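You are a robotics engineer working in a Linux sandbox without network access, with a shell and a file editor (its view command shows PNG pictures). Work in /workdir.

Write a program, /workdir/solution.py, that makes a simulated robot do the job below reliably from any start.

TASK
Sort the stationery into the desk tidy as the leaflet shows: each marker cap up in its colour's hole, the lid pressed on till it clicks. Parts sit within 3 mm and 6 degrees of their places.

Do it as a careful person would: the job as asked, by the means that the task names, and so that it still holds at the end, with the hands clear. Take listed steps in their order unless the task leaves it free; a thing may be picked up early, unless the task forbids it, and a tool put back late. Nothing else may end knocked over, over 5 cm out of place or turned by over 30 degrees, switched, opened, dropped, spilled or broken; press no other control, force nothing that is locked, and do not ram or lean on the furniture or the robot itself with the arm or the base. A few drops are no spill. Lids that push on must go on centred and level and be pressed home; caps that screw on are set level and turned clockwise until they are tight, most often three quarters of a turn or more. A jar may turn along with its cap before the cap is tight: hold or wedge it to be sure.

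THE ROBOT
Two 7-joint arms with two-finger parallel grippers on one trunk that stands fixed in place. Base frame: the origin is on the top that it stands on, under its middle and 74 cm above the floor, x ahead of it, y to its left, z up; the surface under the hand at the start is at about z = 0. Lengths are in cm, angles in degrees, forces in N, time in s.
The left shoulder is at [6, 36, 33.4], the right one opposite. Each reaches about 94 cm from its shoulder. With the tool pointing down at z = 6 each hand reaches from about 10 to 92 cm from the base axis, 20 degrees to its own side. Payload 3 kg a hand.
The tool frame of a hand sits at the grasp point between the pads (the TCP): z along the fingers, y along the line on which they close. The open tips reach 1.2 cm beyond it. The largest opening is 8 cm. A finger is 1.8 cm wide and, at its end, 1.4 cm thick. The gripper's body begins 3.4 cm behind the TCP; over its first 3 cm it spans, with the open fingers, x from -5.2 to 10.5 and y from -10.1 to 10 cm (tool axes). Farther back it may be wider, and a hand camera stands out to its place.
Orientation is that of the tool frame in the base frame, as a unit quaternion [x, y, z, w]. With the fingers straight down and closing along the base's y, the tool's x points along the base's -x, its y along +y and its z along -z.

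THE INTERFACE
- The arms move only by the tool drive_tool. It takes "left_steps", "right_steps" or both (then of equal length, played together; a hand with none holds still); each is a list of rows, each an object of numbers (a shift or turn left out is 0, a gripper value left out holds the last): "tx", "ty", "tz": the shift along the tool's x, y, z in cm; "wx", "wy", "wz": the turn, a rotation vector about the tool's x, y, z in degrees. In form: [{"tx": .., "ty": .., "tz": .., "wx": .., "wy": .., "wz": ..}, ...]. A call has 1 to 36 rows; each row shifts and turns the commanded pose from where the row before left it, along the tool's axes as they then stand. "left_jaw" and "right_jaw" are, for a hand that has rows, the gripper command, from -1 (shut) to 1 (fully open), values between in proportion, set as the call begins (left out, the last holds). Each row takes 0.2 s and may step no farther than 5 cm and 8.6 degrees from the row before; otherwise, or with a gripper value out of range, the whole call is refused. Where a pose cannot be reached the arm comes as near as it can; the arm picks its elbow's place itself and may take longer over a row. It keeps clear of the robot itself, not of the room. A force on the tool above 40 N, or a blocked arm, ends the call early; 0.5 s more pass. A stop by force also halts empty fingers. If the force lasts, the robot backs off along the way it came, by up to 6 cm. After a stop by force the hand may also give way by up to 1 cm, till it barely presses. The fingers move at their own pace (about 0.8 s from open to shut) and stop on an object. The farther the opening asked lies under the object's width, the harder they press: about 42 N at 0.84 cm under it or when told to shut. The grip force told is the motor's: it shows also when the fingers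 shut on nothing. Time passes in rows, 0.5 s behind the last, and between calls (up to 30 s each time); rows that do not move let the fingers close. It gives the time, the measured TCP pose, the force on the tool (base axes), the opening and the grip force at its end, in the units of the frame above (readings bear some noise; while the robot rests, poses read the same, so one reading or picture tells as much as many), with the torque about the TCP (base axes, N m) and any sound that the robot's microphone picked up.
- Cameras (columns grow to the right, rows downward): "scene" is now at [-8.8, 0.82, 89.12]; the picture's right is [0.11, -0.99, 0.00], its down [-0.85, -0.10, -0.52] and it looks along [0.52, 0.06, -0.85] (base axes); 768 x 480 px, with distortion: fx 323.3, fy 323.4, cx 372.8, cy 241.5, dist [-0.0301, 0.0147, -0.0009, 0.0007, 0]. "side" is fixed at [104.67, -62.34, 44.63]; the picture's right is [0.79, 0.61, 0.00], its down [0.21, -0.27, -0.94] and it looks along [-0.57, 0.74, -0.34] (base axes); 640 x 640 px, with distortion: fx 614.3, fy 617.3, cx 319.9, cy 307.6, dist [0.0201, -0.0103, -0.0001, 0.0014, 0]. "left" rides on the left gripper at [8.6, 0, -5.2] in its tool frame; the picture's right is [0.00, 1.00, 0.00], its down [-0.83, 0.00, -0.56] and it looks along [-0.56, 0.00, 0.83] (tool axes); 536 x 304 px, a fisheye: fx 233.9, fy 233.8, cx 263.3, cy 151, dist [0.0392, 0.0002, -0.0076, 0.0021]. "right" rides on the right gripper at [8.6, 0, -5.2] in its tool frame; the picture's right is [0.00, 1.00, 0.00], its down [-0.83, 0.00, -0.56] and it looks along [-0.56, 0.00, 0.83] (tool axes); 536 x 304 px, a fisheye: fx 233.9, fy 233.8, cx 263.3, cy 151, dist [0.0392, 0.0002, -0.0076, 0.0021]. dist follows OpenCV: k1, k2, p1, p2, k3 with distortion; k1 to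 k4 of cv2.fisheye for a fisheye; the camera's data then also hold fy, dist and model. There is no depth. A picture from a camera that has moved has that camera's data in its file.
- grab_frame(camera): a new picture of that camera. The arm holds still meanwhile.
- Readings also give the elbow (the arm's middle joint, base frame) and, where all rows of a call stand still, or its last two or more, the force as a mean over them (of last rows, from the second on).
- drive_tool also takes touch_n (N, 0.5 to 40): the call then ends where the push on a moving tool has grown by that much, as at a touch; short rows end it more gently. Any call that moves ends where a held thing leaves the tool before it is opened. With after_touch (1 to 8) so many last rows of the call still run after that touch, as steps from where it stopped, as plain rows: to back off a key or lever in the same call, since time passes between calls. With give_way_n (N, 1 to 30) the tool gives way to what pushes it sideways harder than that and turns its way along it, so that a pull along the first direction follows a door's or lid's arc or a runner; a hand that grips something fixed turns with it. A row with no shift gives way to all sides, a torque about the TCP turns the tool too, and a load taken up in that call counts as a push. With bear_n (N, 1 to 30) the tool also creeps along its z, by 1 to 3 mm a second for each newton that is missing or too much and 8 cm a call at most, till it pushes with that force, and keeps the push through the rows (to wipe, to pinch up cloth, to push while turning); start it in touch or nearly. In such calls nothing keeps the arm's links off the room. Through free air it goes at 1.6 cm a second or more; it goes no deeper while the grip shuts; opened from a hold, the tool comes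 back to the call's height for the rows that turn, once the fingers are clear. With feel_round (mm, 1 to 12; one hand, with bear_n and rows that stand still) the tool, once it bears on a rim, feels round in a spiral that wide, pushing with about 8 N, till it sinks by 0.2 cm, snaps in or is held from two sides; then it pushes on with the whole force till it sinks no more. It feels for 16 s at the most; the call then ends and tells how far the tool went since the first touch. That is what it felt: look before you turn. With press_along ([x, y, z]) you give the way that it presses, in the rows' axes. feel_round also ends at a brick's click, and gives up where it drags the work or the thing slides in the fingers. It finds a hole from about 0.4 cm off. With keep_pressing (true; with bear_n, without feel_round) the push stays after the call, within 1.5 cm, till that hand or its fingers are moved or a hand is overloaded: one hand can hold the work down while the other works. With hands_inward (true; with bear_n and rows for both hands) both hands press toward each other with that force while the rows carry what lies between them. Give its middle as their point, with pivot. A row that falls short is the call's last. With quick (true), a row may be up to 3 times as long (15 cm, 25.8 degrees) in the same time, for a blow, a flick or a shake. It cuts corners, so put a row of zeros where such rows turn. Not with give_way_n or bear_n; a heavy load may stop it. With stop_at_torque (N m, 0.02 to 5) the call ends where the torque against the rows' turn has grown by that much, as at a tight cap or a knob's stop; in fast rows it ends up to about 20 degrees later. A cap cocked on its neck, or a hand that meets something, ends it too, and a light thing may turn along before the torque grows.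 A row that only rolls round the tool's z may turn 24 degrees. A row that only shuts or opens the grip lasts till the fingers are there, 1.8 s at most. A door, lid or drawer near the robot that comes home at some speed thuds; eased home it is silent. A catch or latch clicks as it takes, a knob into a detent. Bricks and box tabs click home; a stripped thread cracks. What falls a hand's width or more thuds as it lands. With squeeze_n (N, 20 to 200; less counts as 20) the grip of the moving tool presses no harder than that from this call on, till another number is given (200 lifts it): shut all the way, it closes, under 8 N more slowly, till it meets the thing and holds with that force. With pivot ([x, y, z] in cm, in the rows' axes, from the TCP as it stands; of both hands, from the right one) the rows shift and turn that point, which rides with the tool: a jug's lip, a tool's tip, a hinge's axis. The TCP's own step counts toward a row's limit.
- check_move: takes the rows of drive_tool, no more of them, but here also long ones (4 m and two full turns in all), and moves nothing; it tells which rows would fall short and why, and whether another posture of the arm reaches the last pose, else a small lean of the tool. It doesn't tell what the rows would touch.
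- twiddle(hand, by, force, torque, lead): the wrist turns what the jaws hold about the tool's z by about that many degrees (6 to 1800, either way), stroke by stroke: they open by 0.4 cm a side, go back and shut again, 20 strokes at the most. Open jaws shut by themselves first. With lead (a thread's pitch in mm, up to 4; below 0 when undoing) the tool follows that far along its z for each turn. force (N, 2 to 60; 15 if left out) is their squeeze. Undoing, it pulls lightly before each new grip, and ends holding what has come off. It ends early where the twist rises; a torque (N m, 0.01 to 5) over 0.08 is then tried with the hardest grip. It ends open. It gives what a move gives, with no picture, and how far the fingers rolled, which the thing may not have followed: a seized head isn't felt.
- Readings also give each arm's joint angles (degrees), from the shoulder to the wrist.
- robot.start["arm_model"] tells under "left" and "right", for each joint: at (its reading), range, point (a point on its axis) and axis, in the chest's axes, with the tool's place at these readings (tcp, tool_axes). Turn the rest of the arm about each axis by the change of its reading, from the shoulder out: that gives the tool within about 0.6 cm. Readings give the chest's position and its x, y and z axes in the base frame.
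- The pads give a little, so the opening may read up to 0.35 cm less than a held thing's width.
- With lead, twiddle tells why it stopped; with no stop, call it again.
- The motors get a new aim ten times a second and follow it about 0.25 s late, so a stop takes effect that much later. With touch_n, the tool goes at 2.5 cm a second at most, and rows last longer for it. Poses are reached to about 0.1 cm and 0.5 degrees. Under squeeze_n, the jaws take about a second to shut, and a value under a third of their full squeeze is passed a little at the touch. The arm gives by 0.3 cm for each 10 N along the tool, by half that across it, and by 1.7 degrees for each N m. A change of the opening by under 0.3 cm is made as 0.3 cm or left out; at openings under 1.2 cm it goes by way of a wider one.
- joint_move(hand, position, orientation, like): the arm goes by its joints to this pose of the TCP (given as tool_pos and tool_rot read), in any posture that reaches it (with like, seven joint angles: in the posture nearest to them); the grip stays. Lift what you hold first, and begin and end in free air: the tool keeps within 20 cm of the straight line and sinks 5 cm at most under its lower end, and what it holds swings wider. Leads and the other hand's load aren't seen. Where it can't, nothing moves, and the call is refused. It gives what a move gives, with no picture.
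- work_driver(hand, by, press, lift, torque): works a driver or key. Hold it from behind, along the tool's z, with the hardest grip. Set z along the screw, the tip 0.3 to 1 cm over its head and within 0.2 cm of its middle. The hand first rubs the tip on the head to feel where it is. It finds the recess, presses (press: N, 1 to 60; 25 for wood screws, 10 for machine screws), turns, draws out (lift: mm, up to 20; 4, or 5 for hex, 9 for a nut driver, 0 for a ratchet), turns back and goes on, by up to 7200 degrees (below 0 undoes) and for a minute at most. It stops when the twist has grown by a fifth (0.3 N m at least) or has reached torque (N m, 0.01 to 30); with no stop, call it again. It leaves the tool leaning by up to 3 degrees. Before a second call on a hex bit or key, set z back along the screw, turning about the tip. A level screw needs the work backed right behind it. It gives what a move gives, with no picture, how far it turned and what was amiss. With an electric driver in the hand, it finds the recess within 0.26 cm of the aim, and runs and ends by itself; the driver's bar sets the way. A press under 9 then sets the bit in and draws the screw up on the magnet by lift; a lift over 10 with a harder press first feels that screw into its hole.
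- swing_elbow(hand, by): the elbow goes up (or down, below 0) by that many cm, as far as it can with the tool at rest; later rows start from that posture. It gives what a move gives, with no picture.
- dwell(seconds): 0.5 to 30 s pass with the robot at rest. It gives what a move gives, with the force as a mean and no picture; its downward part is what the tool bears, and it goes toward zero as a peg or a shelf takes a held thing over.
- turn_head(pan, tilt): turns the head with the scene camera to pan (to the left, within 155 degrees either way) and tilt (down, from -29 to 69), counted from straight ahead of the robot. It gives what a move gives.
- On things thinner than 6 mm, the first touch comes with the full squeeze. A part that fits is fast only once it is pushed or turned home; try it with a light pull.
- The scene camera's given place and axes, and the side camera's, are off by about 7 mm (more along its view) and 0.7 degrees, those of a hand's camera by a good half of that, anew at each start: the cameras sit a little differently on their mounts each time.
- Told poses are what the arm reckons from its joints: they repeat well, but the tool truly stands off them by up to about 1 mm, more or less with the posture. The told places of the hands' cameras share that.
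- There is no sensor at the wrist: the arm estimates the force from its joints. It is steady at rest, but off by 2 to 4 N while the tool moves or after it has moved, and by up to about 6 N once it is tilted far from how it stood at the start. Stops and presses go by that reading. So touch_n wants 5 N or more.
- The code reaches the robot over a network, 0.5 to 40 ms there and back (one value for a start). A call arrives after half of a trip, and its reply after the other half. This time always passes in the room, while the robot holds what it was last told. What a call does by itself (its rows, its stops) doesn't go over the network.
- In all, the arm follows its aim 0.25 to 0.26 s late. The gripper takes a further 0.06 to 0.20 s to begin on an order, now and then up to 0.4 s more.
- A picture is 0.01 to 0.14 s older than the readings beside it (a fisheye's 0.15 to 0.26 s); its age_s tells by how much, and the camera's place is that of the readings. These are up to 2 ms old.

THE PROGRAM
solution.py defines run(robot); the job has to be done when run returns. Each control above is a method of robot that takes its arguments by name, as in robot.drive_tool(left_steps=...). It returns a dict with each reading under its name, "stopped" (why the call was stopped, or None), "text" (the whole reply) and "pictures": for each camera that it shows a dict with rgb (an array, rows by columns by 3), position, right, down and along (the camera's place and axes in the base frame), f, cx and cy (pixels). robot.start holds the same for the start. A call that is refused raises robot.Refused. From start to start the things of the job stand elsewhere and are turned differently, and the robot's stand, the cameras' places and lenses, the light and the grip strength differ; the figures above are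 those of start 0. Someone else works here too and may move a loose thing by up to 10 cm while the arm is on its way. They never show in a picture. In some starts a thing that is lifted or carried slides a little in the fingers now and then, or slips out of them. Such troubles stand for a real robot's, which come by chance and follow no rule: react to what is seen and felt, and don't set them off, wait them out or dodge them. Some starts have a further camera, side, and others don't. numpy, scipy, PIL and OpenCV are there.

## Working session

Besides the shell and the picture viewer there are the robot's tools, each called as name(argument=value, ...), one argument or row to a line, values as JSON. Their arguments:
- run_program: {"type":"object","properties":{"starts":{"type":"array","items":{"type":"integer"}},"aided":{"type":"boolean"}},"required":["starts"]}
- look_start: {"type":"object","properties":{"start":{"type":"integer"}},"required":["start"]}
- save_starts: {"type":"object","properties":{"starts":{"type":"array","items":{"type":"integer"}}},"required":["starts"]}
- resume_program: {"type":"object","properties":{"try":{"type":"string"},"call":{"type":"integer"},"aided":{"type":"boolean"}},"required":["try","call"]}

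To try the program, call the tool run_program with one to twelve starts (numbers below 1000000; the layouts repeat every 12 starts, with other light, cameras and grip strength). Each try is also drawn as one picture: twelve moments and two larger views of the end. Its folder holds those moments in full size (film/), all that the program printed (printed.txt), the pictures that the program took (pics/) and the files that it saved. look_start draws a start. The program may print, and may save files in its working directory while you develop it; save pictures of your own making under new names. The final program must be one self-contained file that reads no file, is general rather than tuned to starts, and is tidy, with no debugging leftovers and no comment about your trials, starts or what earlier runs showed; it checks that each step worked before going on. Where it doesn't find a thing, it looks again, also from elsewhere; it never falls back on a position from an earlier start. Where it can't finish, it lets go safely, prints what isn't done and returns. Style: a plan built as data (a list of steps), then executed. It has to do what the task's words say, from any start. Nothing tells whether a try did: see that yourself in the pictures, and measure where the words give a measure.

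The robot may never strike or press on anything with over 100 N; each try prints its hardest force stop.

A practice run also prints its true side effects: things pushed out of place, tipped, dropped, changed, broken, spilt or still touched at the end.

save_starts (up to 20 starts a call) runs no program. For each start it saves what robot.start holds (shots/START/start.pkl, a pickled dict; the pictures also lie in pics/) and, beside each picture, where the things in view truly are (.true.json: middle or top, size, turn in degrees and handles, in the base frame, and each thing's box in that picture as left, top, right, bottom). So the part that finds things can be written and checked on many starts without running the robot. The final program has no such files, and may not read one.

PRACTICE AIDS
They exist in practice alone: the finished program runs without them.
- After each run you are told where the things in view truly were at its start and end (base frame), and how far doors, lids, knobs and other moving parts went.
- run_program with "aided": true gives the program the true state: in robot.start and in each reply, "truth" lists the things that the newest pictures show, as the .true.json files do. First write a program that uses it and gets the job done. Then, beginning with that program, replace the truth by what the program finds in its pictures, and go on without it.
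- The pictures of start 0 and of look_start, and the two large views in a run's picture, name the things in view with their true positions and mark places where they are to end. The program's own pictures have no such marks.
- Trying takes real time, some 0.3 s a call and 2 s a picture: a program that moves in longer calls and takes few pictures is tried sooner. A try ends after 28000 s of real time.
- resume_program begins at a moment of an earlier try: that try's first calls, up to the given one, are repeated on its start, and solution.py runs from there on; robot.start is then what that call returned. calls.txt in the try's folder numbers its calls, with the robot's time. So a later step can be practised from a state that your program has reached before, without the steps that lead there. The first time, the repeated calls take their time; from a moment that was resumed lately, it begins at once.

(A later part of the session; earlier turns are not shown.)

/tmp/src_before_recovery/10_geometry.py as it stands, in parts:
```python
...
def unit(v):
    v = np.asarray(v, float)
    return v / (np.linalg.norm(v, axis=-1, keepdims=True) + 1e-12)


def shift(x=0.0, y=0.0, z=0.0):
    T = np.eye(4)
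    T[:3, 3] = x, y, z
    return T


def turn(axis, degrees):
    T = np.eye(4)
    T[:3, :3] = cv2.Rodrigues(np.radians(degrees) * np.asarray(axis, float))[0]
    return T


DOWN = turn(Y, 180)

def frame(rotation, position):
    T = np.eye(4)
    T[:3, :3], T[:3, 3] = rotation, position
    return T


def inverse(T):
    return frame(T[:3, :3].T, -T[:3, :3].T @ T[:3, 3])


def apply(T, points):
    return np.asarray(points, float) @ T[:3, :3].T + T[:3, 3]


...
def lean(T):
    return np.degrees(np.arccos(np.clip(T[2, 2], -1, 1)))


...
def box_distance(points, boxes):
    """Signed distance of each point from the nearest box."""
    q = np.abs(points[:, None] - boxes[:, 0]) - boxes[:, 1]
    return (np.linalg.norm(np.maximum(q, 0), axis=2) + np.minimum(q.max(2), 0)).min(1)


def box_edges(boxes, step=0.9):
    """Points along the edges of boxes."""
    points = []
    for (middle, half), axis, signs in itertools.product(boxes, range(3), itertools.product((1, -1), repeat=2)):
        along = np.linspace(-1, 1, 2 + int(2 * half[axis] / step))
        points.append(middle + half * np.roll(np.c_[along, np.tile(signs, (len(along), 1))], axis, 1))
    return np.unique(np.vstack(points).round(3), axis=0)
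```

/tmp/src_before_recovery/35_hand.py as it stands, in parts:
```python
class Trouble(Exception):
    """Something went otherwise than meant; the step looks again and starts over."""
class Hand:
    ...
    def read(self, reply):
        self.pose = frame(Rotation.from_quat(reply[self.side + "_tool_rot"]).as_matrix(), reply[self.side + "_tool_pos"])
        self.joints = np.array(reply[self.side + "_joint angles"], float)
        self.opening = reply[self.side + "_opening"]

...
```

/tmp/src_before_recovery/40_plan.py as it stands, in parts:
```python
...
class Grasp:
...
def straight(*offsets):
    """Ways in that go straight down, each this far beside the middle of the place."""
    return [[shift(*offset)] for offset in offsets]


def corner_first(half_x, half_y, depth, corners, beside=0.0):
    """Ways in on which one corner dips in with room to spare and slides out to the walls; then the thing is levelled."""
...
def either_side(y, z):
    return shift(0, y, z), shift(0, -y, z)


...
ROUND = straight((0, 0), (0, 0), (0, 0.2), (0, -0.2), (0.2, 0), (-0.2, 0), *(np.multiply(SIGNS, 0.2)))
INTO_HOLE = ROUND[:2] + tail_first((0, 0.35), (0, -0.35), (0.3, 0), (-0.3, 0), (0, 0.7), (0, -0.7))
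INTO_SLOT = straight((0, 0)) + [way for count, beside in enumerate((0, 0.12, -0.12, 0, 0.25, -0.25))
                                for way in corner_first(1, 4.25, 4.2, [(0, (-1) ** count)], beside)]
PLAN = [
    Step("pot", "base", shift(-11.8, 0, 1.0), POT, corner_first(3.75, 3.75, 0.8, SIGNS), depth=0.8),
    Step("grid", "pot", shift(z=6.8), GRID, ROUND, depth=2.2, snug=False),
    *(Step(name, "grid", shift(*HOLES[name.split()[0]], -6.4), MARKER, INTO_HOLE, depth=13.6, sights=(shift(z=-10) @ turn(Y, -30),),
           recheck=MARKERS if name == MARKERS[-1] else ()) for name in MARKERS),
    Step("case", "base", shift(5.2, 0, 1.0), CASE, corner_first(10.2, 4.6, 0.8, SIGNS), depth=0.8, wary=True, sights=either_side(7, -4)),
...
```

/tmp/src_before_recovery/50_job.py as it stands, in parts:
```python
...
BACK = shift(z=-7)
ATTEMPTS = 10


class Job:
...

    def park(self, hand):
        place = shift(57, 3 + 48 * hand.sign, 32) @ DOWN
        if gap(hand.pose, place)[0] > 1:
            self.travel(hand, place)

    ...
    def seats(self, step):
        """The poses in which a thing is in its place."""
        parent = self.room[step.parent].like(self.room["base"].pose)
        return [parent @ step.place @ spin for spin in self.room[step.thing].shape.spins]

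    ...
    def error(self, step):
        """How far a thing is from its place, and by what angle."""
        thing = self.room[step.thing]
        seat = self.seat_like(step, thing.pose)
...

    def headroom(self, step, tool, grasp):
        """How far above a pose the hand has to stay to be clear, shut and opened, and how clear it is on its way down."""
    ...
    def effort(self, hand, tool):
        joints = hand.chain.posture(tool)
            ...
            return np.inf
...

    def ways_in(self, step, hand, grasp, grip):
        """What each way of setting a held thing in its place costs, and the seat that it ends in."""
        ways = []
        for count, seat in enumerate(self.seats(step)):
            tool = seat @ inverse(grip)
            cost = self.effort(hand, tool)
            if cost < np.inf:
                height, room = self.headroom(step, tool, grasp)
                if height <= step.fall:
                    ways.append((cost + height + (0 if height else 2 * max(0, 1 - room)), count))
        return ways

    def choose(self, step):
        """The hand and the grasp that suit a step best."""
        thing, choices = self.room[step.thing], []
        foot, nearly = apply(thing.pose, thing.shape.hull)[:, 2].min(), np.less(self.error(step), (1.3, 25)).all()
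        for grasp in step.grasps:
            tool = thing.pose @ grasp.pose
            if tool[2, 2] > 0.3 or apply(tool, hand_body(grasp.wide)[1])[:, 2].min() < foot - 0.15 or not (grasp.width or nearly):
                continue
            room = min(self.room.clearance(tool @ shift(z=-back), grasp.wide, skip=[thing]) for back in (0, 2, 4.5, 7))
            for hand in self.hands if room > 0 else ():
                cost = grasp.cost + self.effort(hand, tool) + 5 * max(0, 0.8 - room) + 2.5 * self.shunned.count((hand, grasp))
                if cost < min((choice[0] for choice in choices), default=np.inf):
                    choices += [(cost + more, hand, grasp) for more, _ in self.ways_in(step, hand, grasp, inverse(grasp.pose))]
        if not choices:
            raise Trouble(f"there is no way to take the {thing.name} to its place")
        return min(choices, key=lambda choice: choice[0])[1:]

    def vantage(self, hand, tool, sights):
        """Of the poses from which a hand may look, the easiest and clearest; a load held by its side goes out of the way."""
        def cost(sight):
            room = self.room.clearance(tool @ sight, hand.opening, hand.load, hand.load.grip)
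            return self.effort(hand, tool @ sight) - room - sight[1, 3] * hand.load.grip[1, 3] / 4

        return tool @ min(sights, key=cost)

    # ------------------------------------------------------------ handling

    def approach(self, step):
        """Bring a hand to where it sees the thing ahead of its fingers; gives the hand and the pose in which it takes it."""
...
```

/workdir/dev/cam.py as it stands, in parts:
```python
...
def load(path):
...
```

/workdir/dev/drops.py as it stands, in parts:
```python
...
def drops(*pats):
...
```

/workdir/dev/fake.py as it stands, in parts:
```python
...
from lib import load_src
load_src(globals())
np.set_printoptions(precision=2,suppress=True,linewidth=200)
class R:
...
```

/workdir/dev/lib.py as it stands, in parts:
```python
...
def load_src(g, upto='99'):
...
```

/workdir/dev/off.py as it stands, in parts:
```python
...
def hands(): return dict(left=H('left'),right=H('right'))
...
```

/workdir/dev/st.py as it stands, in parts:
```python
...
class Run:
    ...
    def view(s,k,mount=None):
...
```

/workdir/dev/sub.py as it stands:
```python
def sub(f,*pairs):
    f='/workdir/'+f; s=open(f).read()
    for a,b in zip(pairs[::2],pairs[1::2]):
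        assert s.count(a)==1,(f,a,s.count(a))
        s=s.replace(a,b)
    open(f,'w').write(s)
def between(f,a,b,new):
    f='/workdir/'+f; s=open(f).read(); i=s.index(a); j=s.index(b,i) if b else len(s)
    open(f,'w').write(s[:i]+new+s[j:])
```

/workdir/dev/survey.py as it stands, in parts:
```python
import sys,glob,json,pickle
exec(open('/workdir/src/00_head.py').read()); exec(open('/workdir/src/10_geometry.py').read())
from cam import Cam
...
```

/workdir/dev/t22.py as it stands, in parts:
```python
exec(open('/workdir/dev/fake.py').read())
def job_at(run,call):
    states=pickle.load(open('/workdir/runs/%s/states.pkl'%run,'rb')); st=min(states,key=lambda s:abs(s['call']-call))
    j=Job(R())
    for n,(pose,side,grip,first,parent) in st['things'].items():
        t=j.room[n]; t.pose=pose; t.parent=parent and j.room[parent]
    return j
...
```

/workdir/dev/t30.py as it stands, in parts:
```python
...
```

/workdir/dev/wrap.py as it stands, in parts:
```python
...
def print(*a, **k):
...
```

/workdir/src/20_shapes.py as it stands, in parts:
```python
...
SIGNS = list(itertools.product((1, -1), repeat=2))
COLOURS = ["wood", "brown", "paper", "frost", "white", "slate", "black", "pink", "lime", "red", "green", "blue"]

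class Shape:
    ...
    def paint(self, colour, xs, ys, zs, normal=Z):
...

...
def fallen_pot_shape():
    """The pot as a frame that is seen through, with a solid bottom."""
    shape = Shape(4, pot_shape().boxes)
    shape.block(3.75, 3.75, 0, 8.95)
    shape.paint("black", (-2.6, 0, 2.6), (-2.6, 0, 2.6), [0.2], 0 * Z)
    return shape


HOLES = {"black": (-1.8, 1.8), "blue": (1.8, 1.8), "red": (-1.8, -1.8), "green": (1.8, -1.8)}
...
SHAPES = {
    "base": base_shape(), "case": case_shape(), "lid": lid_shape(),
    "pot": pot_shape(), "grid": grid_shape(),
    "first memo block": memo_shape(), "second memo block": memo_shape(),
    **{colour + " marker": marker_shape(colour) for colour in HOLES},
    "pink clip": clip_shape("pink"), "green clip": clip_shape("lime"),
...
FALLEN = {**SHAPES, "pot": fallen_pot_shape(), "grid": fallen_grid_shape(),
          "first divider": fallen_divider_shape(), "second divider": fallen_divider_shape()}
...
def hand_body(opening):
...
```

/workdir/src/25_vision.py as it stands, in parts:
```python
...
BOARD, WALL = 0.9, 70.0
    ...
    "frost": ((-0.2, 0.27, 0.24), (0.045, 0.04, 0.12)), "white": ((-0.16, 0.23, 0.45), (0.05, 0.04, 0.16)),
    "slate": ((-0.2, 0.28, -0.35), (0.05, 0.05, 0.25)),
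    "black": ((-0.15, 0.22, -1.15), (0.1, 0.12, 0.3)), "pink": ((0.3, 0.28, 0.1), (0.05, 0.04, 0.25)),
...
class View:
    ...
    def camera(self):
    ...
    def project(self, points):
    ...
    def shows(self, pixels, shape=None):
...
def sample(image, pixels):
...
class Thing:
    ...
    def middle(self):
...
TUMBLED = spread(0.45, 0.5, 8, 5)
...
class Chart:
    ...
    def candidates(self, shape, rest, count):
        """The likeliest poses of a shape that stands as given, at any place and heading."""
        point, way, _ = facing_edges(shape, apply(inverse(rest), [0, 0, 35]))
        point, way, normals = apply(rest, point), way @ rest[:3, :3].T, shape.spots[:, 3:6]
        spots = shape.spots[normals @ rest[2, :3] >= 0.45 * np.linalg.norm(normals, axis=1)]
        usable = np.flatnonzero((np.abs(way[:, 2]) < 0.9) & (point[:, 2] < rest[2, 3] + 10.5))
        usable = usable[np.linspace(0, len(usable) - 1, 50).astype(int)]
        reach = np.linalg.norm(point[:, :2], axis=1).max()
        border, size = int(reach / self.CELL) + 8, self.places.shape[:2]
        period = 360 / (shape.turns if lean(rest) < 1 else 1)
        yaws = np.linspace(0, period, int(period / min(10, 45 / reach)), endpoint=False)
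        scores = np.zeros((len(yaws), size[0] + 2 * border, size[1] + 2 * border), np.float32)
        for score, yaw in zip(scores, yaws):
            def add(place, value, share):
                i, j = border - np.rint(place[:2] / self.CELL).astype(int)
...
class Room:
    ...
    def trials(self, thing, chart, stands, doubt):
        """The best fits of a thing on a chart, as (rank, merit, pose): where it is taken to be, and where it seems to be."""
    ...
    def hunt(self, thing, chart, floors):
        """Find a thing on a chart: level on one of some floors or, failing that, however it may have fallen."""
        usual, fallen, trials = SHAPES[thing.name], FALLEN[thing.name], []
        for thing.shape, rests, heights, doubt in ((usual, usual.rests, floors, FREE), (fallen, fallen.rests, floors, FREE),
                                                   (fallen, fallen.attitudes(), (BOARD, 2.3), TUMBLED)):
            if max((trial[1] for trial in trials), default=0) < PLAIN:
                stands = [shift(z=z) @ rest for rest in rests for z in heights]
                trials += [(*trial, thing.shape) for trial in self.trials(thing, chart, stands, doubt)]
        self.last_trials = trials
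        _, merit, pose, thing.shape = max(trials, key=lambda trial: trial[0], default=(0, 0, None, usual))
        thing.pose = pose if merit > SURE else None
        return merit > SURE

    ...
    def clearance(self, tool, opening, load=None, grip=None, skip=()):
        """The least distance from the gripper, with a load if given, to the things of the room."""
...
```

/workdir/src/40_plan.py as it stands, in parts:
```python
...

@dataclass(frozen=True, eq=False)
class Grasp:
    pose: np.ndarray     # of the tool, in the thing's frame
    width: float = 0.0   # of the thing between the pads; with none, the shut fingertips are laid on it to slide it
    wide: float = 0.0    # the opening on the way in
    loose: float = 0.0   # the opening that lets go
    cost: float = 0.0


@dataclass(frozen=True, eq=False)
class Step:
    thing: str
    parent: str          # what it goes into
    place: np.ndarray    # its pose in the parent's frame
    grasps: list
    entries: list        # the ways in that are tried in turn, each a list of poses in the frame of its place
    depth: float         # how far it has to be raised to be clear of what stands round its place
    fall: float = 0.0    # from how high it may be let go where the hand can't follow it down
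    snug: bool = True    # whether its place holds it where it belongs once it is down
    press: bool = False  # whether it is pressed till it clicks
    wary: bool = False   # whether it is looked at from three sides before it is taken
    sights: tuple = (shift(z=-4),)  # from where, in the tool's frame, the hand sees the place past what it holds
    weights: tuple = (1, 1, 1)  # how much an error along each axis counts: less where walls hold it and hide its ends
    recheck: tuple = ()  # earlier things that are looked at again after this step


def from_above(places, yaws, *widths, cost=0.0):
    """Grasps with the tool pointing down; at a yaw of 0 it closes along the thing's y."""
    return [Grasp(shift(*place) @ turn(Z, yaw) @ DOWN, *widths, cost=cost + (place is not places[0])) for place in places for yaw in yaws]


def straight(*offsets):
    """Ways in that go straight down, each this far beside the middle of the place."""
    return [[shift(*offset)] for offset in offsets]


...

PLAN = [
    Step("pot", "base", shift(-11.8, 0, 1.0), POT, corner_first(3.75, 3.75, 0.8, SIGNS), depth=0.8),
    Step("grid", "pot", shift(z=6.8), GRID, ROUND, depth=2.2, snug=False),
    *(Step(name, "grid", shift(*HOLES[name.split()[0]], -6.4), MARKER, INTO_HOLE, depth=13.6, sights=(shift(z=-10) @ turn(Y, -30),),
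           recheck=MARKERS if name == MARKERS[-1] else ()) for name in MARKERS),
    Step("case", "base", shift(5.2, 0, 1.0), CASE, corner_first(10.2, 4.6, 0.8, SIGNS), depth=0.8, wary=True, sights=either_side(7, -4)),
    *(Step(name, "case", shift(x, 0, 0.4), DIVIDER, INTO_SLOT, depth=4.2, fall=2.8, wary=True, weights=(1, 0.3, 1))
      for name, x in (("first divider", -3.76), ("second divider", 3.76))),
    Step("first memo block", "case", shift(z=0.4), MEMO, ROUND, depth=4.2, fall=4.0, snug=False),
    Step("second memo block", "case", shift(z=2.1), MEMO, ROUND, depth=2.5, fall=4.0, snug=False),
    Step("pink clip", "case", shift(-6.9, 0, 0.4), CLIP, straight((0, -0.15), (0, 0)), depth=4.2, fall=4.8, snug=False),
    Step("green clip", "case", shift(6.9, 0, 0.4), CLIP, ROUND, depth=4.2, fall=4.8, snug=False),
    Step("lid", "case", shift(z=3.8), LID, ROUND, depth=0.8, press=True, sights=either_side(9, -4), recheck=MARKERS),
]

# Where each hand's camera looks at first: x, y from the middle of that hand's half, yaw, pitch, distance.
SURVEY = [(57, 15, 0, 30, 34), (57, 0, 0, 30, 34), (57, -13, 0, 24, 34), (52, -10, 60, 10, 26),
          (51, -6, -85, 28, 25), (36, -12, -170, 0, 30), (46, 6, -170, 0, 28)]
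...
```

```bash
cd /workdir && pkill -f t30.py; cat > /tmp/e.py <<'E'
exec(open('dev/sub.py').read())
sub('src/25_vision.py',
'''        usable = usable[np.linspace''','''        if not len(usable):
            return []
        usable = usable[np.linspace''')
E
python3 /tmp/e.py; export OMP_NUM_THREADS=1 OPENBLAS_NUM_THREADS=1; (timeout 560 python3 dev/t30.py 019,020 $(seq 0 21) > /tmp/o1 2>&1 &) ; timeout 560 python3 dev/t30.py 019,020 $(seq 22 44) > /tmp/o2 2>&1; while pgrep -f t30.py >/dev/null; do sleep 2; done; cat /tmp/o1 /tmp/o2
```

```text
0 pot True 12s tilt0 0.1 l0 r1.49 m0.86 | 0.1 l180 r1.48 m0.85 | 1.0 l91 r1.20 m0.71
1 pot True 12s tilt90 0.2 l89 r1.39 m0.86 | 1.1 l179 r1.35 m0.80 | 1.1 l1 r1.31 m0.80
2 pot True 1s tilt0 0.0 l1 r1.49 m0.93 | 1.7 l1 r1.15 m0.67 | 2.8 l6 r1.15 m0.69
3 grid True 20s tilt153 0.1 l152 r1.37 m0.89 | 0.3 l165 r0.92 m0.53 | 2.0 l144 r0.87 m0.46
4 pot True 11s tilt98 0.1 l97 r1.42 m0.84 | 0.1 l83 r1.40 m0.84 | 1.2 l172 r1.27 m0.66
5 green marker True 2s tilt90 0.1 l91 r1.53 m0.96 | 2.3 l91 r0.99 m0.61 | 3.0 l90 r0.96 m0.56
6 blue marker True 1s tilt90 0.1 l90 r1.55 m0.96 | 2.2 l89 r1.07 m0.67 | 3.0 l85 r0.99 m0.57
7 red marker True 1s tilt90 0.0 l90 r1.54 m0.96 | 3.0 l86 r1.03 m0.64
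8 black marker False 10s tilt90 29.3 l28 r0.69 m0.25 | 29.7 l92 r0.63 m0.33 | 29.6 l90 r0.62 m0.32
9 case True 2s tilt10 0.0 l9 r1.54 m0.95 | 2.1 l6 r1.06 m0.51 | 2.3 l8 r1.00 m0.47
10 first divider True 2s tilt90 0.2 l92 r1.61 m0.98 | 1.7 l85 r1.11 m0.57 | 3.9 l7 r0.89 m0.38
11 second divider True 2s tilt90 9.6 l86 r1.59 m0.96 | 9.6 l94 r1.58 m0.96 | 0.2 l92 r1.56 m0.93
12 first memo block True 1s tilt0 0.2 l2 r1.65 m0.98 | 10.8 l8 r1.24 m0.66 | 1.2 l3 r1.21 m0.61
13 second memo block True 1s tilt0 0.2 l4 r1.56 m0.91 | 9.4 l5 r1.14 m0.54 | 1.5 l8 r1.13 m0.53
14 pink clip True 1s tilt5 0.3 l3 r1.46 m0.90 | 4.5 l3 r0.93 m0.50
15 green clip True 13s tilt5 0.3 l3 r1.37 m0.88 | 0.3 l15 r1.32 m0.86 | 0.8 l26 r1.18 m0.72
16 lid True 2s tilt0 0.1 l1 r1.66 m0.98 | 2.4 l1 r1.07 m0.58 | 2.3 l1 r1.03 m0.57
17 green marker True 2s tilt82 0.1 l82 r1.45 m0.93 | 3.0 l92 r0.90 m0.55 | 2.2 l95 r0.89 m0.54
18 blue marker False 11s tilt90 2.5 l108 r0.98 m0.59 | 4.7 l131 r0.96 m0.61 | 8.1 l27 r0.86 m0.44
19 red marker True 2s tilt90 0.1 l90 r1.57 m0.98 | 2.2 l88 r0.97 m0.60 | 3.0 l93 r0.95 m0.55
20 black marker True 2s tilt90 0.0 l91 r1.45 m0.94 | 2.9 l88 r1.02 m0.64
21 case True 2s tilt0 0.1 l1 r1.56 m0.93 | 2.5 l0 r1.19 m0.71 | 2.2 l4 r1.18 m0.61
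22 first divider True 8s tilt21 16.2 l47 r1.32 m0.79 | 16.6 l67 r1.30 m0.77 | 17.3 l47 r1.28 m0.76
23 second divider True 2s tilt21 17.4 l93 r1.60 m0.97 | 26.4 l2 r1.24 m0.71 | 11.8 l3 r1.09 m0.60
24 first memo block True 9s tilt36 0.2 l35 r1.45 m0.86 | 19.0 l8 r1.24 m0.65 | 0.9 l20 r1.17 m0.62
25 second memo block True 1s tilt0 12.6 l2 r1.57 m0.88 | 0.1 l4 r1.49 m0.82 | 12.5 l8 r1.16 m0.55
26 pink clip True 1s tilt5 0.4 l2 r1.42 m0.91 | 4.6 l4 r0.90 m0.50 | 4.5 l12 r0.88 m0.48
27 green clip True 13s tilt5 0.6 l13 r1.17 m0.73 | 0.2 l2 r1.16 m0.70 | 3.8 l91 r1.01 m0.48
28 lid True 39s tilt35 0.1 l34 r1.43 m0.89 | 1.8 l146 r1.17 m0.69 | 12.1 l5 r1.11 m0.78
29 green marker True 2s tilt81 0.1 l82 r1.48 m0.95 | 3.0 l99 r0.95 m0.61
30 red marker True 2s tilt90 0.1 l90 r1.53 m0.97 | 2.3 l87 r1.09 m0.71 | 3.0 l86 r1.03 m0.64
31 black marker True 1s tilt90 0.1 l89 r1.47 m0.93 | 1.5 l88 r1.13 m0.63 | 2.4 l93 r0.86 m0.50
32 case True 43s tilt0 0.2 l0 r1.47 m0.84 | 0.2 l179 r1.47 m0.84 | 0.3 l155 r1.30 m0.73
33 first divider True 2s tilt90 0.1 l95 r1.51 m0.94 | 0.1 l85 r1.49 m0.94 | 20.6 l1 r1.33 m0.77
34 second divider True 1s tilt90 0.0 l91 r1.55 m0.91 | 3.3 l4 r1.15 m0.56 | 3.7 l1 r1.07 m0.51
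35 first memo block True 8s tilt180 0.2 l4 r1.45 m0.79 | 11.7 l98 r1.23 m0.78 | 11.3 l9 r1.23 m0.72
36 second memo block True 9s tilt0 0.1 l4 r1.42 m0.78 | 2.1 l4 r1.18 m0.58 | 1.0 l21 r1.15 m0.58
37 pink clip True 1s tilt5 0.2 l3 r1.45 m0.95 | 4.6 l4 r0.93 m0.53
38 green clip True 9s tilt175 0.4 l0 r1.36 m0.87 | 1.5 l2 r1.17 m0.74 | 3.0 l70 r1.09 m0.69
39 lid True 34s tilt0 0.2 l1 r1.42 m0.79 | 0.5 l168 r1.03 m0.53 | 0.7 l2 r1.01 m0.52
40 green marker True 1s tilt82 0.1 l82 r1.46 m0.94 | 3.0 l95 r0.88 m0.53
41 blue marker True 1s tilt86 0.2 l87 r1.51 m0.94 | 2.4 l94 r1.06 m0.69 | 2.9 l92 r0.92 m0.54
42 red marker True 1s tilt90 0.1 l90 r1.54 m0.95 | 2.3 l89 r1.00 m0.64 | 2.9 l94 r0.99 m0.60
43 black marker True 1s tilt90 0.1 l90 r1.44 m0.89 | 2.9 l94 r1.03 m0.63 | 3.0 l85 r1.02 m0.62
44 case True 1s tilt14 0.1 l14 r1.46 m0.93 | 1.7 l12 r1.19 m0.67 | 1.0 l7 r1.04 m0.54
```

```bash
cd /workdir && cat > /tmp/a.py <<'E'
__name__='x'
exec(open('/workdir/dev/drops.py').read())
D=drops('019','020')
for n in (0,1,2,4):
    d=D[n]; P,_=pickle.load(open('/tmp/drop_%s_%d.pkl'%(d['run'],d['call']),'rb'))
    for k in d['ks']:
        v=d['r'].view(k); o=[]
        for z in (0.1,8.85):
            pts=np.array([(x,y,z) for x in np.linspace(-2.8,2.8,8) for y in np.linspace(-2.8,2.8,8)]); px=v.project(apply(inverse(v.camera)@P,pts)); px=px[v.shows(px)]
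            if len(px): t=sample(v.tints,px); o.append('z%.0f n%d %s sd %.2f'%(z,len(px),np.median(t,0),t[:,2].std()))
        print(n,'facing %.2f'%unit(apply(inverse(P),v.camera[:3,3])-[0,0,4.5])[2],' | '.join(o))
E
python3 /tmp/a.py
```

```text
0 facing 0.97 z0 n64 [-0.2   0.28 -1.27] sd 0.08 | z9 n64 [-0.16  0.23 -1.14] sd 0.36
0 facing 1.00 z0 n64 [-0.19  0.28 -1.07] sd 0.13 | z9 n64 [-0.19  0.27 -1.06] sd 0.25
0 facing 0.95 z0 n64 [-0.25  0.31 -1.14] sd 0.11 | z9 n60 [-0.22  0.27 -0.95] sd 0.42
1 facing -0.46 z0 n64 [ 0.01 -0.02 -0.91] sd 0.05 | z9 n64 [ 0.02  0.02 -0.43] sd 0.11
1 facing -0.63 z0 n29 [-0.04  0.06 -1.14] sd 0.08 | z9 n16 [ 0.02  0.03 -0.45] sd 0.07
1 facing -0.56 z0 n64 [ 0.    0.03 -1.02] sd 0.06 | z9 n64 [ 0.01  0.02 -0.4 ] sd 0.09
2 facing 0.97 z0 n64 [-0.2   0.29 -1.34] sd 0.08 | z9 n64 [-0.05  0.05 -1.2 ] sd 0.38
2 facing 0.99 z0 n64 [-0.16  0.24 -0.9 ] sd 0.14 | z9 n64 [-0.13  0.21 -0.92] sd 0.25
2 facing 0.93 z0 n64 [-0.24  0.3  -1.13] sd 0.16 | z9 n57 [-0.08  0.09 -0.72] sd 0.45
4 facing -0.48 z0 n64 [-0.    0.02 -0.88] sd 0.04 | z9 n64 [-0.01  0.04 -0.53] sd 0.11
4 facing -0.65 z0 n45 [-0.08  0.11 -1.03] sd 0.04 | z9 n24 [ 0.01  0.01 -0.54] sd 0.08
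4 facing -0.57 z0 n58 [-0.04  0.07 -0.93] sd 0.04 | z9 n64 [-0.02  0.05 -0.46] sd 0.08
```

```bash
cd /workdir && cat > /tmp/e.py <<'E'
exec(open('dev/sub.py').read())
sub('src/10_geometry.py',
'''def box_edges(''','''def apart(one, other, pose):
    """The least distance between two bodies, each as (boxes, points on their edges); the other has a pose in the first's frame."""
    return min(box_distance(apply(pose, other[1]), one[0]).min(), box_distance(apply(inverse(pose), one[1]), other[0]).min())


def box_edges(''',
'''def frame(rotation''','''def turning(a, b):
    """The shortest turn that takes one direction to another."""
    return frame(Rotation.align_vectors([b], [a])[0].as_matrix(), 0)


def frame(rotation''')
sub('src/20_shapes.py','"slate", "black",','"slate", "black", "soot",',
'shape.paint("black", (-2.6, 0, 2.6), (-2.6, 0, 2.6), [0.2], 0 * Z)','shape.paint("soot", (-2.6, 0, 2.6), (-2.6, 0, 2.6), [0.2], 0 * Z)')
sub('src/25_vision.py',
'''    "slate": ((-0.2, 0.28, -0.35), (0.05, 0.05, 0.25)),''','''    "slate": ((-0.2, 0.28, -0.35), (0.05, 0.05, 0.25)), "soot": ((-0.12, 0.17, -1.4), (0.1, 0.14, 0.05)),''',
'''                trials += [(*trial, thing.shape) for trial in self.trials(thing, chart, stands, doubt)]
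''','''                trials += [(rank - 0.08 * (doubt is TUMBLED), merit, pose, thing.shape)
                           for rank, merit, pose in self.trials(thing, chart, stands, doubt)]
''')
between('src/40_plan.py','@dataclass(frozen=True, eq=False)\nclass Step','def straight','''@dataclass(frozen=True, eq=False)
class Step:
    stage: int           # steps of one stage may be done in any order
    thing: str
    parent: str          # what it goes into
    place: np.ndarray    # its pose in the parent's frame
    grasps: list
    entries: list        # the ways in that are tried in turn, each a list of poses in the frame of its place
    depth: float         # how far it has to be raised to be clear of what stands round its place
    fall: float = 0.0    # from how high it may be let go where the hand can't follow it down
    snug: bool = True    # whether its place holds it where it belongs once it is down
    press: bool = False  # whether it is pressed till it clicks
    wary: bool = False   # whether it is looked at from three sides before it is taken
    sights: tuple = (shift(z=-4),)  # from where, in the tool's frame, the hand sees the place past what it holds
    weights: tuple = (1, 1, 1)  # how much an error along each axis counts: less where walls hold it and hide its ends
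    recheck: tuple = ()  # stages whose things are looked at again before this step


def from_above(places, yaws, *widths, cost=0.0):
    """Grasps with the tool pointing down; at a yaw of 0 it closes along the thing's y."""
    return [Grasp(shift(*place) @ turn(Z, yaw) @ DOWN, *widths, cost=cost + (place is not places[0])) for place in places for yaw in yaws]


def all_round(name, places, yaws, *widths, axis=Y, backs=(0, 0.5, 1), direct=True):
    """Grasps for a thing that has fallen: they come from any side and close along an axis; all is turned by each yaw."""
    shape, grasps = SHAPES[name], []
    for place, angle, flip, back in itertools.product(places, np.arange(0, 360, 22.5), (0, 180), backs):
        pose = shift(*place) @ turning(Y, axis) @ turn(Y, angle) @ turn(Z, flip) @ shift(z=-back)
        if all(apart((shape.boxes, shape.hull), hand_body(widths[1]), pose @ shift(z=-out)) > 0.15 for out in (0, 0.3, 0.6, 2, 4)):
            cost = 15 + 1.5 * back + np.linalg.norm(np.cross(pose[:3, 2], Z))
            grasps += [Grasp(turn(Z, yaw) @ pose, *widths, cost, direct and pose[2, 2] < 0.1) for yaw in yaws]
    return grasps


''')
sub('src/40_plan.py','''    cost: float = 0.0

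''','''    cost: float = 0.0
    direct: bool = True  # whether the thing may be set in so, without going to the other hand

''')
between('src/40_plan.py','POT = (','ROUND = ','''HALF, QUARTERS, SPINS = (0, 180), (0, 90, 180, 270), np.arange(0, 360, 22.5)
POT = ([grasp for y in (3.63, -3.63) for grasp in from_above([(0, y, 8.0)], HALF, 0.3, 2.6, 1.6)]
       + [grasp for x in (3.63, -3.63) for grasp in from_above([(x, 0, 8.0)], (90, 270), 0.3, 2.6, 1.6)]
       + from_above([(0, 0, 8.0)], QUARTERS, 7.6, 8, 8, cost=4)
       + all_round("pot", [(x, 3.63, 8.3) for x in (0, 1, -1)], QUARTERS, 0.3, 2.6, 1.6)
       + all_round("pot", [(0, 0, 1), (2.7, 0, 3)], QUARTERS, 7.55, 8, 8, direct=False))
GRID = (from_above([(0, 0, 3.95)], QUARTERS, 0.93, 3, 2.5) + all_round("grid", [(0, 0, 3.9)], (0, 90), 0.93, 3, 2.5)
        + all_round("grid", [(0, 0, 0.7), (2.4, 0, 0.7)], QUARTERS, 6.5, 7.8, 7.5, direct=False))
MARKER = ([Grasp(turn(Z, spin) @ frame(np.transpose([Z, X, Y]), (0, -0.4, 11.35)), 1.65, 3.2, 2.2) for spin in SPINS]
          + from_above([(0, 0, 12.9)], SPINS[::2], 1.65, 2.4, 2.2, cost=4)
          + all_round("red marker", [(0, 0, 11.35), (0, 0, 12.6)], SPINS[:8], 1.65, 2.4, 2.2, backs=(0.4, 0.75))
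          + all_round("red marker", [(0, 0, z) for z in (1, 3, 5, 7, 9)], SPINS[:8], 1.65, 2.4, 2.2, backs=(0.4, 0.75), direct=False))
CASE = ([grasp for y in (4.475, -4.475) for grasp in from_above([(0, y, 3.5)], HALF, 0.28, 2.4, 1.4)]
        + all_round("case", [(0, 4.475, 3.7)], HALF, 0.28, 2.4, 1.4)
        + all_round("case", [(0, 3.8, 2.3)], HALF, 4.6, 6, 5.6, axis=Z, direct=False))
DIVIDER = (from_above([(0, 0, 3.5)], (90, 270), 0.2, 1.9, 1.3)
           + all_round("first divider", [(0, y, 3.3) for y in (0, 1.5, 2.8)], HALF, 0.2, 1.9, 1.3, axis=X, backs=(0.2, 0.6))
           + all_round("first divider", [(0, y, 1.95) for y in (1.5, 3.3)], HALF, 3.9, 5, 5, axis=Z, backs=(0.5, 1.05), direct=False))
MEMO = (from_above([(0, 0, 2.05), (0, 1.8, 2.05), (0, -1.8, 2.05)], (90, 270), 5.05, 6.4, 6)
        + from_above([(0, 0, 2.05)], HALF, 7.55, 8, 8, cost=3) + from_above([(0, 0, 2.9)], QUARTERS)
        + all_round("first memo block", [(0, 0, 1), (0, 2.6, 1)], HALF, 5.05, 6, 6, axis=X, backs=(0.5, 1))
        + all_round("first memo block", [(1.8, 2, 0.85), (1.8, -2, 0.85)], HALF, 1.7, 3, 3, axis=Z, backs=[0], direct=False))
CLIP = (from_above([(0, -2.5, 1.5)], (90, 270), 4.05, 5.4, 5) + from_above([(0, 0, 1.2)], HALF, 7.0, 8, 8, cost=3)
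        + from_above([(0, 0.9, 1.75)], HALF) + all_round("pink clip", [(0, -2.5, 0.8)], [0], 4.05, 5, 5, axis=X, backs=(0.5, 0.9)))
LID = from_above([(0, 0, 2.55)], HALF, 1.36, 3.2, 3) + all_round("lid", [(0, 0, 2.3)], [0], 1.36, 3.2, 3)

''')
between('src/40_plan.py','PLAN = [','# Where each','''PLAN = [
    Step(1, "pot", "base", shift(-11.8, 0, 1.0), POT, corner_first(3.75, 3.75, 0.8, SIGNS), depth=0.8),
    Step(2, "grid", "pot", shift(z=6.8), GRID, ROUND, depth=2.2, snug=False),
    *(Step(3, colour + " marker", "grid", shift(*HOLES[colour], -6.4), MARKER, INTO_HOLE, depth=13.6,
           sights=(shift(z=-10) @ turn(Y, -30),)) for colour in ("green", "blue", "red", "black")),
    Step(4, "case", "base", shift(5.2, 0, 1.0), CASE, corner_first(10.2, 4.6, 0.8, SIGNS), depth=0.8, wary=True,
         sights=either_side(7, -4), recheck=(3,)),
    *(Step(5, name, "case", shift(x, 0, 0.4), DIVIDER, INTO_SLOT, depth=4.2, fall=2.8, wary=True, weights=(1, 0.3, 1))
      for name, x in (("first divider", -3.76), ("second divider", 3.76))),
    Step(6, "first memo block", "case", shift(z=0.4), MEMO, ROUND, depth=4.2, fall=4.3, snug=False),
    Step(7, "second memo block", "case", shift(z=2.1), MEMO, ROUND, depth=2.5, fall=4.0, snug=False),
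    Step(8, "pink clip", "case", shift(-6.9, 0, 0.4), CLIP, straight((0, -0.15), (0, 0)), depth=4.2, fall=4.8, snug=False),
    Step(8, "green clip", "case", shift(6.9, 0, 0.4), CLIP, ROUND, depth=4.2, fall=4.8, snug=False),
    Step(9, "lid", "case", shift(z=3.8), LID, ROUND, depth=0.8, press=True, sights=either_side(9, -4), recheck=(3, 7, 8)),
]

''')
between('src/50_job.py','    def ways_in(','    def vantage(','''    def ways_in(self, step, hand, grasp, grip):
        """What each way of setting a held thing in its place costs, and the seat that it ends in."""
        ways, skip = [], [self.room[step.thing]]
        for count, seat in enumerate(self.seats(step) if grasp.direct else ()):
            tool = seat @ inverse(grip)
            if self.room.clearance(shift(z=step.fall) @ tool, grasp.loose, skip=skip) > 0 and self.effort(hand, tool) < np.inf:
                height, room = self.headroom(step, tool, grasp)
                if height <= step.fall:
                    ways.append((self.effort(hand, tool) + height + (0 if height else 2 * max(0, 1 - room)), count))
        return ways

    def second_grasp(self, step, giver, held, grip):
        """The best grasp in which the other hand can take a thing over and set it in, with its cost."""
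        def room(grasp):
            return min(apart(hand_body(held.loose), hand_body(grasp.wide), shift(z=out) @ grip @ grasp.pose @ shift(z=-back))
                       for out, back in ((0, 0), (0, 3), (0, 8), (3, 0), (8, 0)))

        taker = self.other(giver)
        grasps = [(room(grasp), grasp) for grasp in step.grasps if grasp.direct and grasp.width]
        grasps = [(0.3 * grasp.cost + 4 * max(0, 3 - room) + 2.5 * self.shunned.count((taker, grasp)), grasp) for room, grasp in grasps if room > 0.8]
        usable = (pair for pair in sorted(grasps, key=lambda pair: pair[0]) if self.ways_in(step, taker, pair[1], inverse(pair[1].pose)))
        return next(usable, (np.inf, None))

    def choose(self, step):
        """The hand and the grasp that suit a step best."""
        thing, starts, best = self.room[step.thing], [], (np.inf, None, None)
        floor = min(apply(thing.pose, thing.shape.hull)[:, 2].min(), BOARD) - 0.15
        nearly = np.less(self.error(step), (1.3, 25)).all()
        for grasp in step.grasps:
            tool = thing.pose @ grasp.pose
            if tool[2, 2] < 0.3 and apply(tool, hand_body(grasp.wide)[1])[:, 2].min() > floor and (grasp.width or nearly):
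                starts.append((grasp.cost + 4 * (1 + tool[2, 2]), grasp, tool))
        for least, grasp, tool in sorted(starts, key=lambda start: start[0] + HAND_OVER * (not start[1].direct)):
            if least + HAND_OVER * (not grasp.direct) > best[0]:
                break
            room = min(self.room.clearance(tool @ shift(z=-back), grasp.wide, skip=[thing]) for back in (0.2, 0.6, 2, 4.5, 7))
            for hand in self.hands if room > 0 else ():
                cost = least + self.effort(hand, tool) + 5 * max(0, 0.8 - room) + 2.5 * self.shunned.count((hand, grasp))
                if cost < best[0]:
                    more = min(self.ways_in(step, hand, grasp, inverse(grasp.pose)), default=[np.inf])[0]
                    if more == np.inf and grasp.width and cost + HAND_OVER < best[0]:
                        more = HAND_OVER + self.second_grasp(step, hand, grasp, inverse(grasp.pose))[0]
                    best = min(best, (cost + more, hand, grasp), key=lambda choice: choice[0])
        if best[1] is None:
            raise Trouble(f"there is no way to take the {thing.name} to its place")
        self.last_cost = best[0]
        return best[1:]

''')
sub('src/50_job.py','''ATTEMPTS = 10
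''','''HAND_OVER = 12
ATTEMPTS = 10
''','''    def park(self, hand):''','''    def other(self, hand):
        return self.hands[hand is self.hands[0]]

    def park(self, hand):''')
E
python3 /tmp/e.py; export OMP_NUM_THREADS=1 OPENBLAS_NUM_THREADS=1; cat > dev/t31.py <<'E'
import time; t0=time.time()
exec(open('/workdir/dev/fake.py').read().replace("load_src(globals())","load_src(globals()); print('load %.1f'%(time.time()-t0))"))
import re
if len(sys.argv)<2:
    for st in PLAN: print(st.thing,len(st.grasps),sum(g.direct for g in st.grasps))
    sys.exit()
F=sorted(glob.glob('/tmp/drop_*.pkl'),key=lambda f:(f.split('_')[1:3],int(f.split('_')[-1][:-4])))
for n,f in list(enumerate(F))[int(sys.argv[1])::int(sys.argv[2])]:
    run='_'.join(f.split('_')[1:3]); call=int(f.split('_')[-1][:-4]); P,fallen=pickle.load(open(f,'rb'))
    states=pickle.load(open('/workdir/runs/%s/states.pkl'%run,'rb')); s=next(s for s in states if s['call']>call)
    j=Job(R())
    for nm,(pose,side,grip,first,parent) in s['things'].items(): t=j.room[nm]; t.pose=pose; t.parent=parent and j.room[parent]
    st=next(x for x in PLAN if x.thing==s['step']); t=j.room[st.thing]; t.pose=P; t.shape=(FALLEN if fallen else SHAPES)[t.name]; t0=time.time()
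    try:
        h,g=j.choose(st); direct=bool(j.ways_in(st,h,g,inverse(g.pose))); o='%s cost %.1f g%s w%.1f tilt %.0f'%(h.side,j.last_cost,g.pose[:3,3],g.width,180-lean(P@g.pose))
        if not direct: c,g2=j.second_grasp(st,h,g,inverse(g.pose)); o+=' OVER %.1f %s %s'%(c,g2.pose[:3,3],g2.pose[:3,2])
    except Trouble as e: o='NONE'
    print(n,run,call,st.thing,t.middle.round(1),'l%.0f'%lean(P),o,'%.0fs'%(time.time()-t0),flush=True)
E
python3 dev/t31.py;  python3 dev/t30.py 019,020 0 1 4; (timeout 500 python3 dev/t31.py 0 2 > /tmp/o1 2>&1 &) ; timeout 500 python3 dev/t31.py 1 2 > /tmp/o2 2>&1; while pgrep -f t31.py >/dev/null; do sleep 2; done; sort -n /tmp/o1 /tmp/o2
```

```text
load 5.8
pot 620 340
grid 324 68
green marker 1896 600
blue marker 1896 600
red marker 1896 600
black marker 1896 600
case 60 32
first divider 378 138
second divider 378 138
first memo block 252 116
second memo block 252 116
pink clip 54 34
green clip 54 34
lid 16 16
0 pot True 13s tilt0 0.1 l0 r1.43 m0.86 | 0.1 l180 r1.28 m0.85 | 1.3 l2 r0.93 m0.44
1 pot True 11s tilt90 0.2 l89 r1.29 m0.86 | 1.1 l1 r1.21 m0.79 | 0.7 l2 r1.17 m0.64
4 pot True 12s tilt98 0.1 l97 r1.31 m0.84 | 0.9 l11 r1.22 m0.58 | 1.3 l4 r1.15 m0.60
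0 019_start154 364 pot [ 35.7 -14.2   5.5] l0 right cost 2.4 g[ 0.   -3.63  8.  ] w0.3 tilt 0 1s
load 4.7
load 5.2
1 019_start157 80 pot [46.7 12.2  5.6] l89 left cost 23.9 g[-3.63  1.35  8.65] w0.3 tilt 44 7s
2 019_start160 80 pot [45.  -3.6  7.2] l1 right cost 2.3 g[3.63 0.   8.  ] w0.3 tilt 1 2s
3 019_start160 160 grid [ 57.2 -10.6   2.9] l152 right cost 29.2 g[ 0.19 -0.    0.24] w6.5 tilt 5 OVER 0.0 [0.   0.   3.95] [ 0.  0. -1.] 8s
4 019_start161 80 pot [46.3  8.3  6.2] l97 left cost 24.5 g[-3.63  1.35  8.65] w0.3 tilt 52 5s
5 020_start154 179 green marker [62.7  6.   1.8] l91 left cost 9.4 g[ 0.   -0.4  11.35] w1.6 tilt 1 1s
6 020_start154 275 blue marker [60.2 11.5  1.8] l90 left cost 9.3 g[ 0.   -0.4  11.35] w1.6 tilt 0 1s
7 020_start154 359 red marker [62.3 -7.1  1.8] l90 right cost 6.7 g[ 0.   -0.4  11.35] w1.6 tilt 0 2s
8 020_start154 646 case [45.5 32.3  4.4] l9 left cost 2.8 g[ 0.   -4.47  3.5 ] w0.3 tilt 9 1s
9 020_start154 750 first divider [ 49.3 -26.8   2.7] l92 right cost 40.3 g[-1.05 -3.3   1.95] w3.9 tilt 2 OVER 5.4 [-0.   3.4  3.3] [ 0. -1.  0.] 8s
10 020_start154 848 second divider [ 49.6 -17.4   1.1] l86 right cost 39.9 g[-1.05 -3.3   1.95] w3.9 tilt 4 OVER 5.4 [-0.   3.4  3.3] [ 0. -1.  0.] 13s
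11 020_start154 938 first memo block [60.5 18.1  1.6] l2 left cost 3.5 g[0.   0.   2.05] w5.0 tilt 2 6s
12 020_start154 1033 second memo block [64.6 26.5  1.6] l4 left cost 2.5 g[0.   0.   2.05] w5.0 tilt 4 3s
13 020_start154 1161 pink clip [ 62.1 -12.4   1.7] l3 left cost 14.3 g[0.  0.  1.2] w7.0 tilt 3 2s
14 020_start154 1285 green clip [64.3 40.7  1.6] l3 left cost 8.1 g[ 0.  -2.5  1.5] w4.0 tilt 3 1s
15 020_start154 1400 lid [45.8 43.3  2.3] l1 left cost 2.6 g[0.   0.   2.55] w1.4 tilt 1 0s
16 020_start157 167 green marker [58.3  4.5  2.7] l82 left cost 29.8 g[-0.  -0.4  3. ] w1.6 tilt 8 OVER 0.0 [ 0.15  0.37 11.35] [-0.38 -0.92  0.  ] 18s
17 020_start157 420 red marker [62.9 -7.4  1.9] l90 right cost 5.0 g[ 0.   -0.4  11.35] w1.6 tilt 1 2s
18 020_start157 505 black marker [ 35.2 -17.6   1.8] l91 right cost 32.1 g[-0.  -0.4  3. ] w1.6 tilt 1 OVER 0.0 [ 0.15  0.37 11.35] [-0.38 -0.92  0.  ] 17s
19 020_start157 571 case [41.7 21.5  5.1] l1 left cost 2.5 g[ 0.   -4.47  3.5 ] w0.3 tilt 1 1s
20 020_start157 677 first divider [33.7 10.8  7. ] l47 left cost 20.5 g[-0.   -2.88  3.48] w0.2 tilt 35 17s
21 020_start157 861 second divider [ 51.3 -10.9   1.2] l93 right cost 38.0 g[-1.05 -3.3   1.95] w3.9 tilt 3 OVER 5.4 [-0.   3.4  3.3] [ 0. -1.  0.] 6s
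22 020_start157 951 first memo block [47.5 17.3  5. ] l35 left cost 13.5 g[0.   1.8  2.05] w5.0 tilt 35 4s
23 020_start157 1138 second memo block [59.1 17.6  1.7] l2 left cost 3.0 g[0.   0.   2.05] w5.0 tilt 2 4s
24 020_start157 1221 pink clip [ 64.5 -15.3   1.8] l2 left cost 14.6 g[0.  0.  1.2] w7.0 tilt 2 2s
25 020_start157 1333 green clip [46.9 25.   3.4] l13 left cost 6.6 g[0.   0.9  1.75] w0.0 tilt 13 2s
26 020_start157 1391 lid [55.9 24.6  4.9] l34 left cost 2.1 g[0.   0.   2.55] w1.4 tilt 34 0s
27 020_start160 175 green marker [58.1  6.1  2.7] l82 left cost 31.0 g[-0.  -0.4  7. ] w1.6 tilt 8 OVER 1.2 [ 0.   0.  12.9] [ 0.  0. -1.] 66s
28 020_start160 261 red marker [60.4 -6.2  1.7] l90 right cost 29.8 g[-0.  -0.4  1. ] w1.6 tilt 1 OVER 0.0 [ 0.37  0.15 11.35] [-0.92 -0.38  0.  ] 24s
29 020_start160 323 black marker [60.9 -3.7  1.7] l89 left cost 39.7 g[-0.   -0.69  8.71] w1.6 tilt 23 OVER 6.6 [ 0.   0.  12.9] [-0. -0. -1.] 16s
30 020_start160 400 case [43.7 26.4  5. ] l0 left cost 2.8 g[ 0.   -4.47  3.5 ] w0.3 tilt 0 1s
31 020_start160 499 first divider [55.9 -0.9  1.1] l95 NONE 0s
32 020_start160 596 second divider [ 48.  -24.5   2.6] l91 right cost 39.9 g[-1.05  3.3   1.95] w3.9 tilt 1 OVER 5.4 [-0.  -3.4  3.3] [-0.  1.  0.] 24s
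33 020_start160 734 first memo block [59.5 16.9  1.7] l4 left cost 3.5 g[0.   0.   2.05] w5.0 tilt 4 6s
34 020_start160 815 second memo block [56.8 22.4  1.8] l4 left cost 7.0 g[0.   0.   2.05] w7.5 tilt 4 3s
35 020_start160 891 pink clip [ 64.3 -12.    1.6] l3 left cost 14.3 g[0.  0.  1.2] w7.0 tilt 3 1s
36 020_start160 982 green clip [57.6 24.8  1.7] l0 left cost 29.9 g[-0.   -2.16  1.63] w4.0 tilt 23 1s
37 020_start160 1044 lid [51.  41.9  2.3] l1 left cost 2.3 g[0.   0.   2.55] w1.4 tilt 1 0s
38 020_start161 175 green marker [58.3  1.8  2.8] l82 left cost 29.8 g[-0.  -0.4  1. ] w1.6 tilt 8 OVER 0.0 [ 0.37  0.15 11.35] [-0.92 -0.38  0.  ] 14s
39 020_start161 243 blue marker [45.2 12.3  3.3] l87 left cost 30.6 g[-0.   -0.75  1.  ] w1.6 tilt 3 OVER 0.0 [ 0.37  0.15 11.35] [-0.92 -0.38  0.  ] 26s
40 020_start161 306 red marker [62.9 -7.2  1.9] l90 right cost 5.0 g[ 0.   -0.4  11.35] w1.6 tilt 1 2s
41 020_start161 386 black marker [ 49.8 -20.3   1.9] l90 right cost 29.3 g[-0.   -0.37  0.85] w1.6 tilt 22 OVER 0.0 [ 0.37  0.15 11.35] [-0.92 -0.38  0.  ] 27s
42 020_start161 503 case [36. 21.  4.] l14 left cost 7.6 g[ 0.   -4.47  3.5 ] w0.3 tilt 14 1s
```

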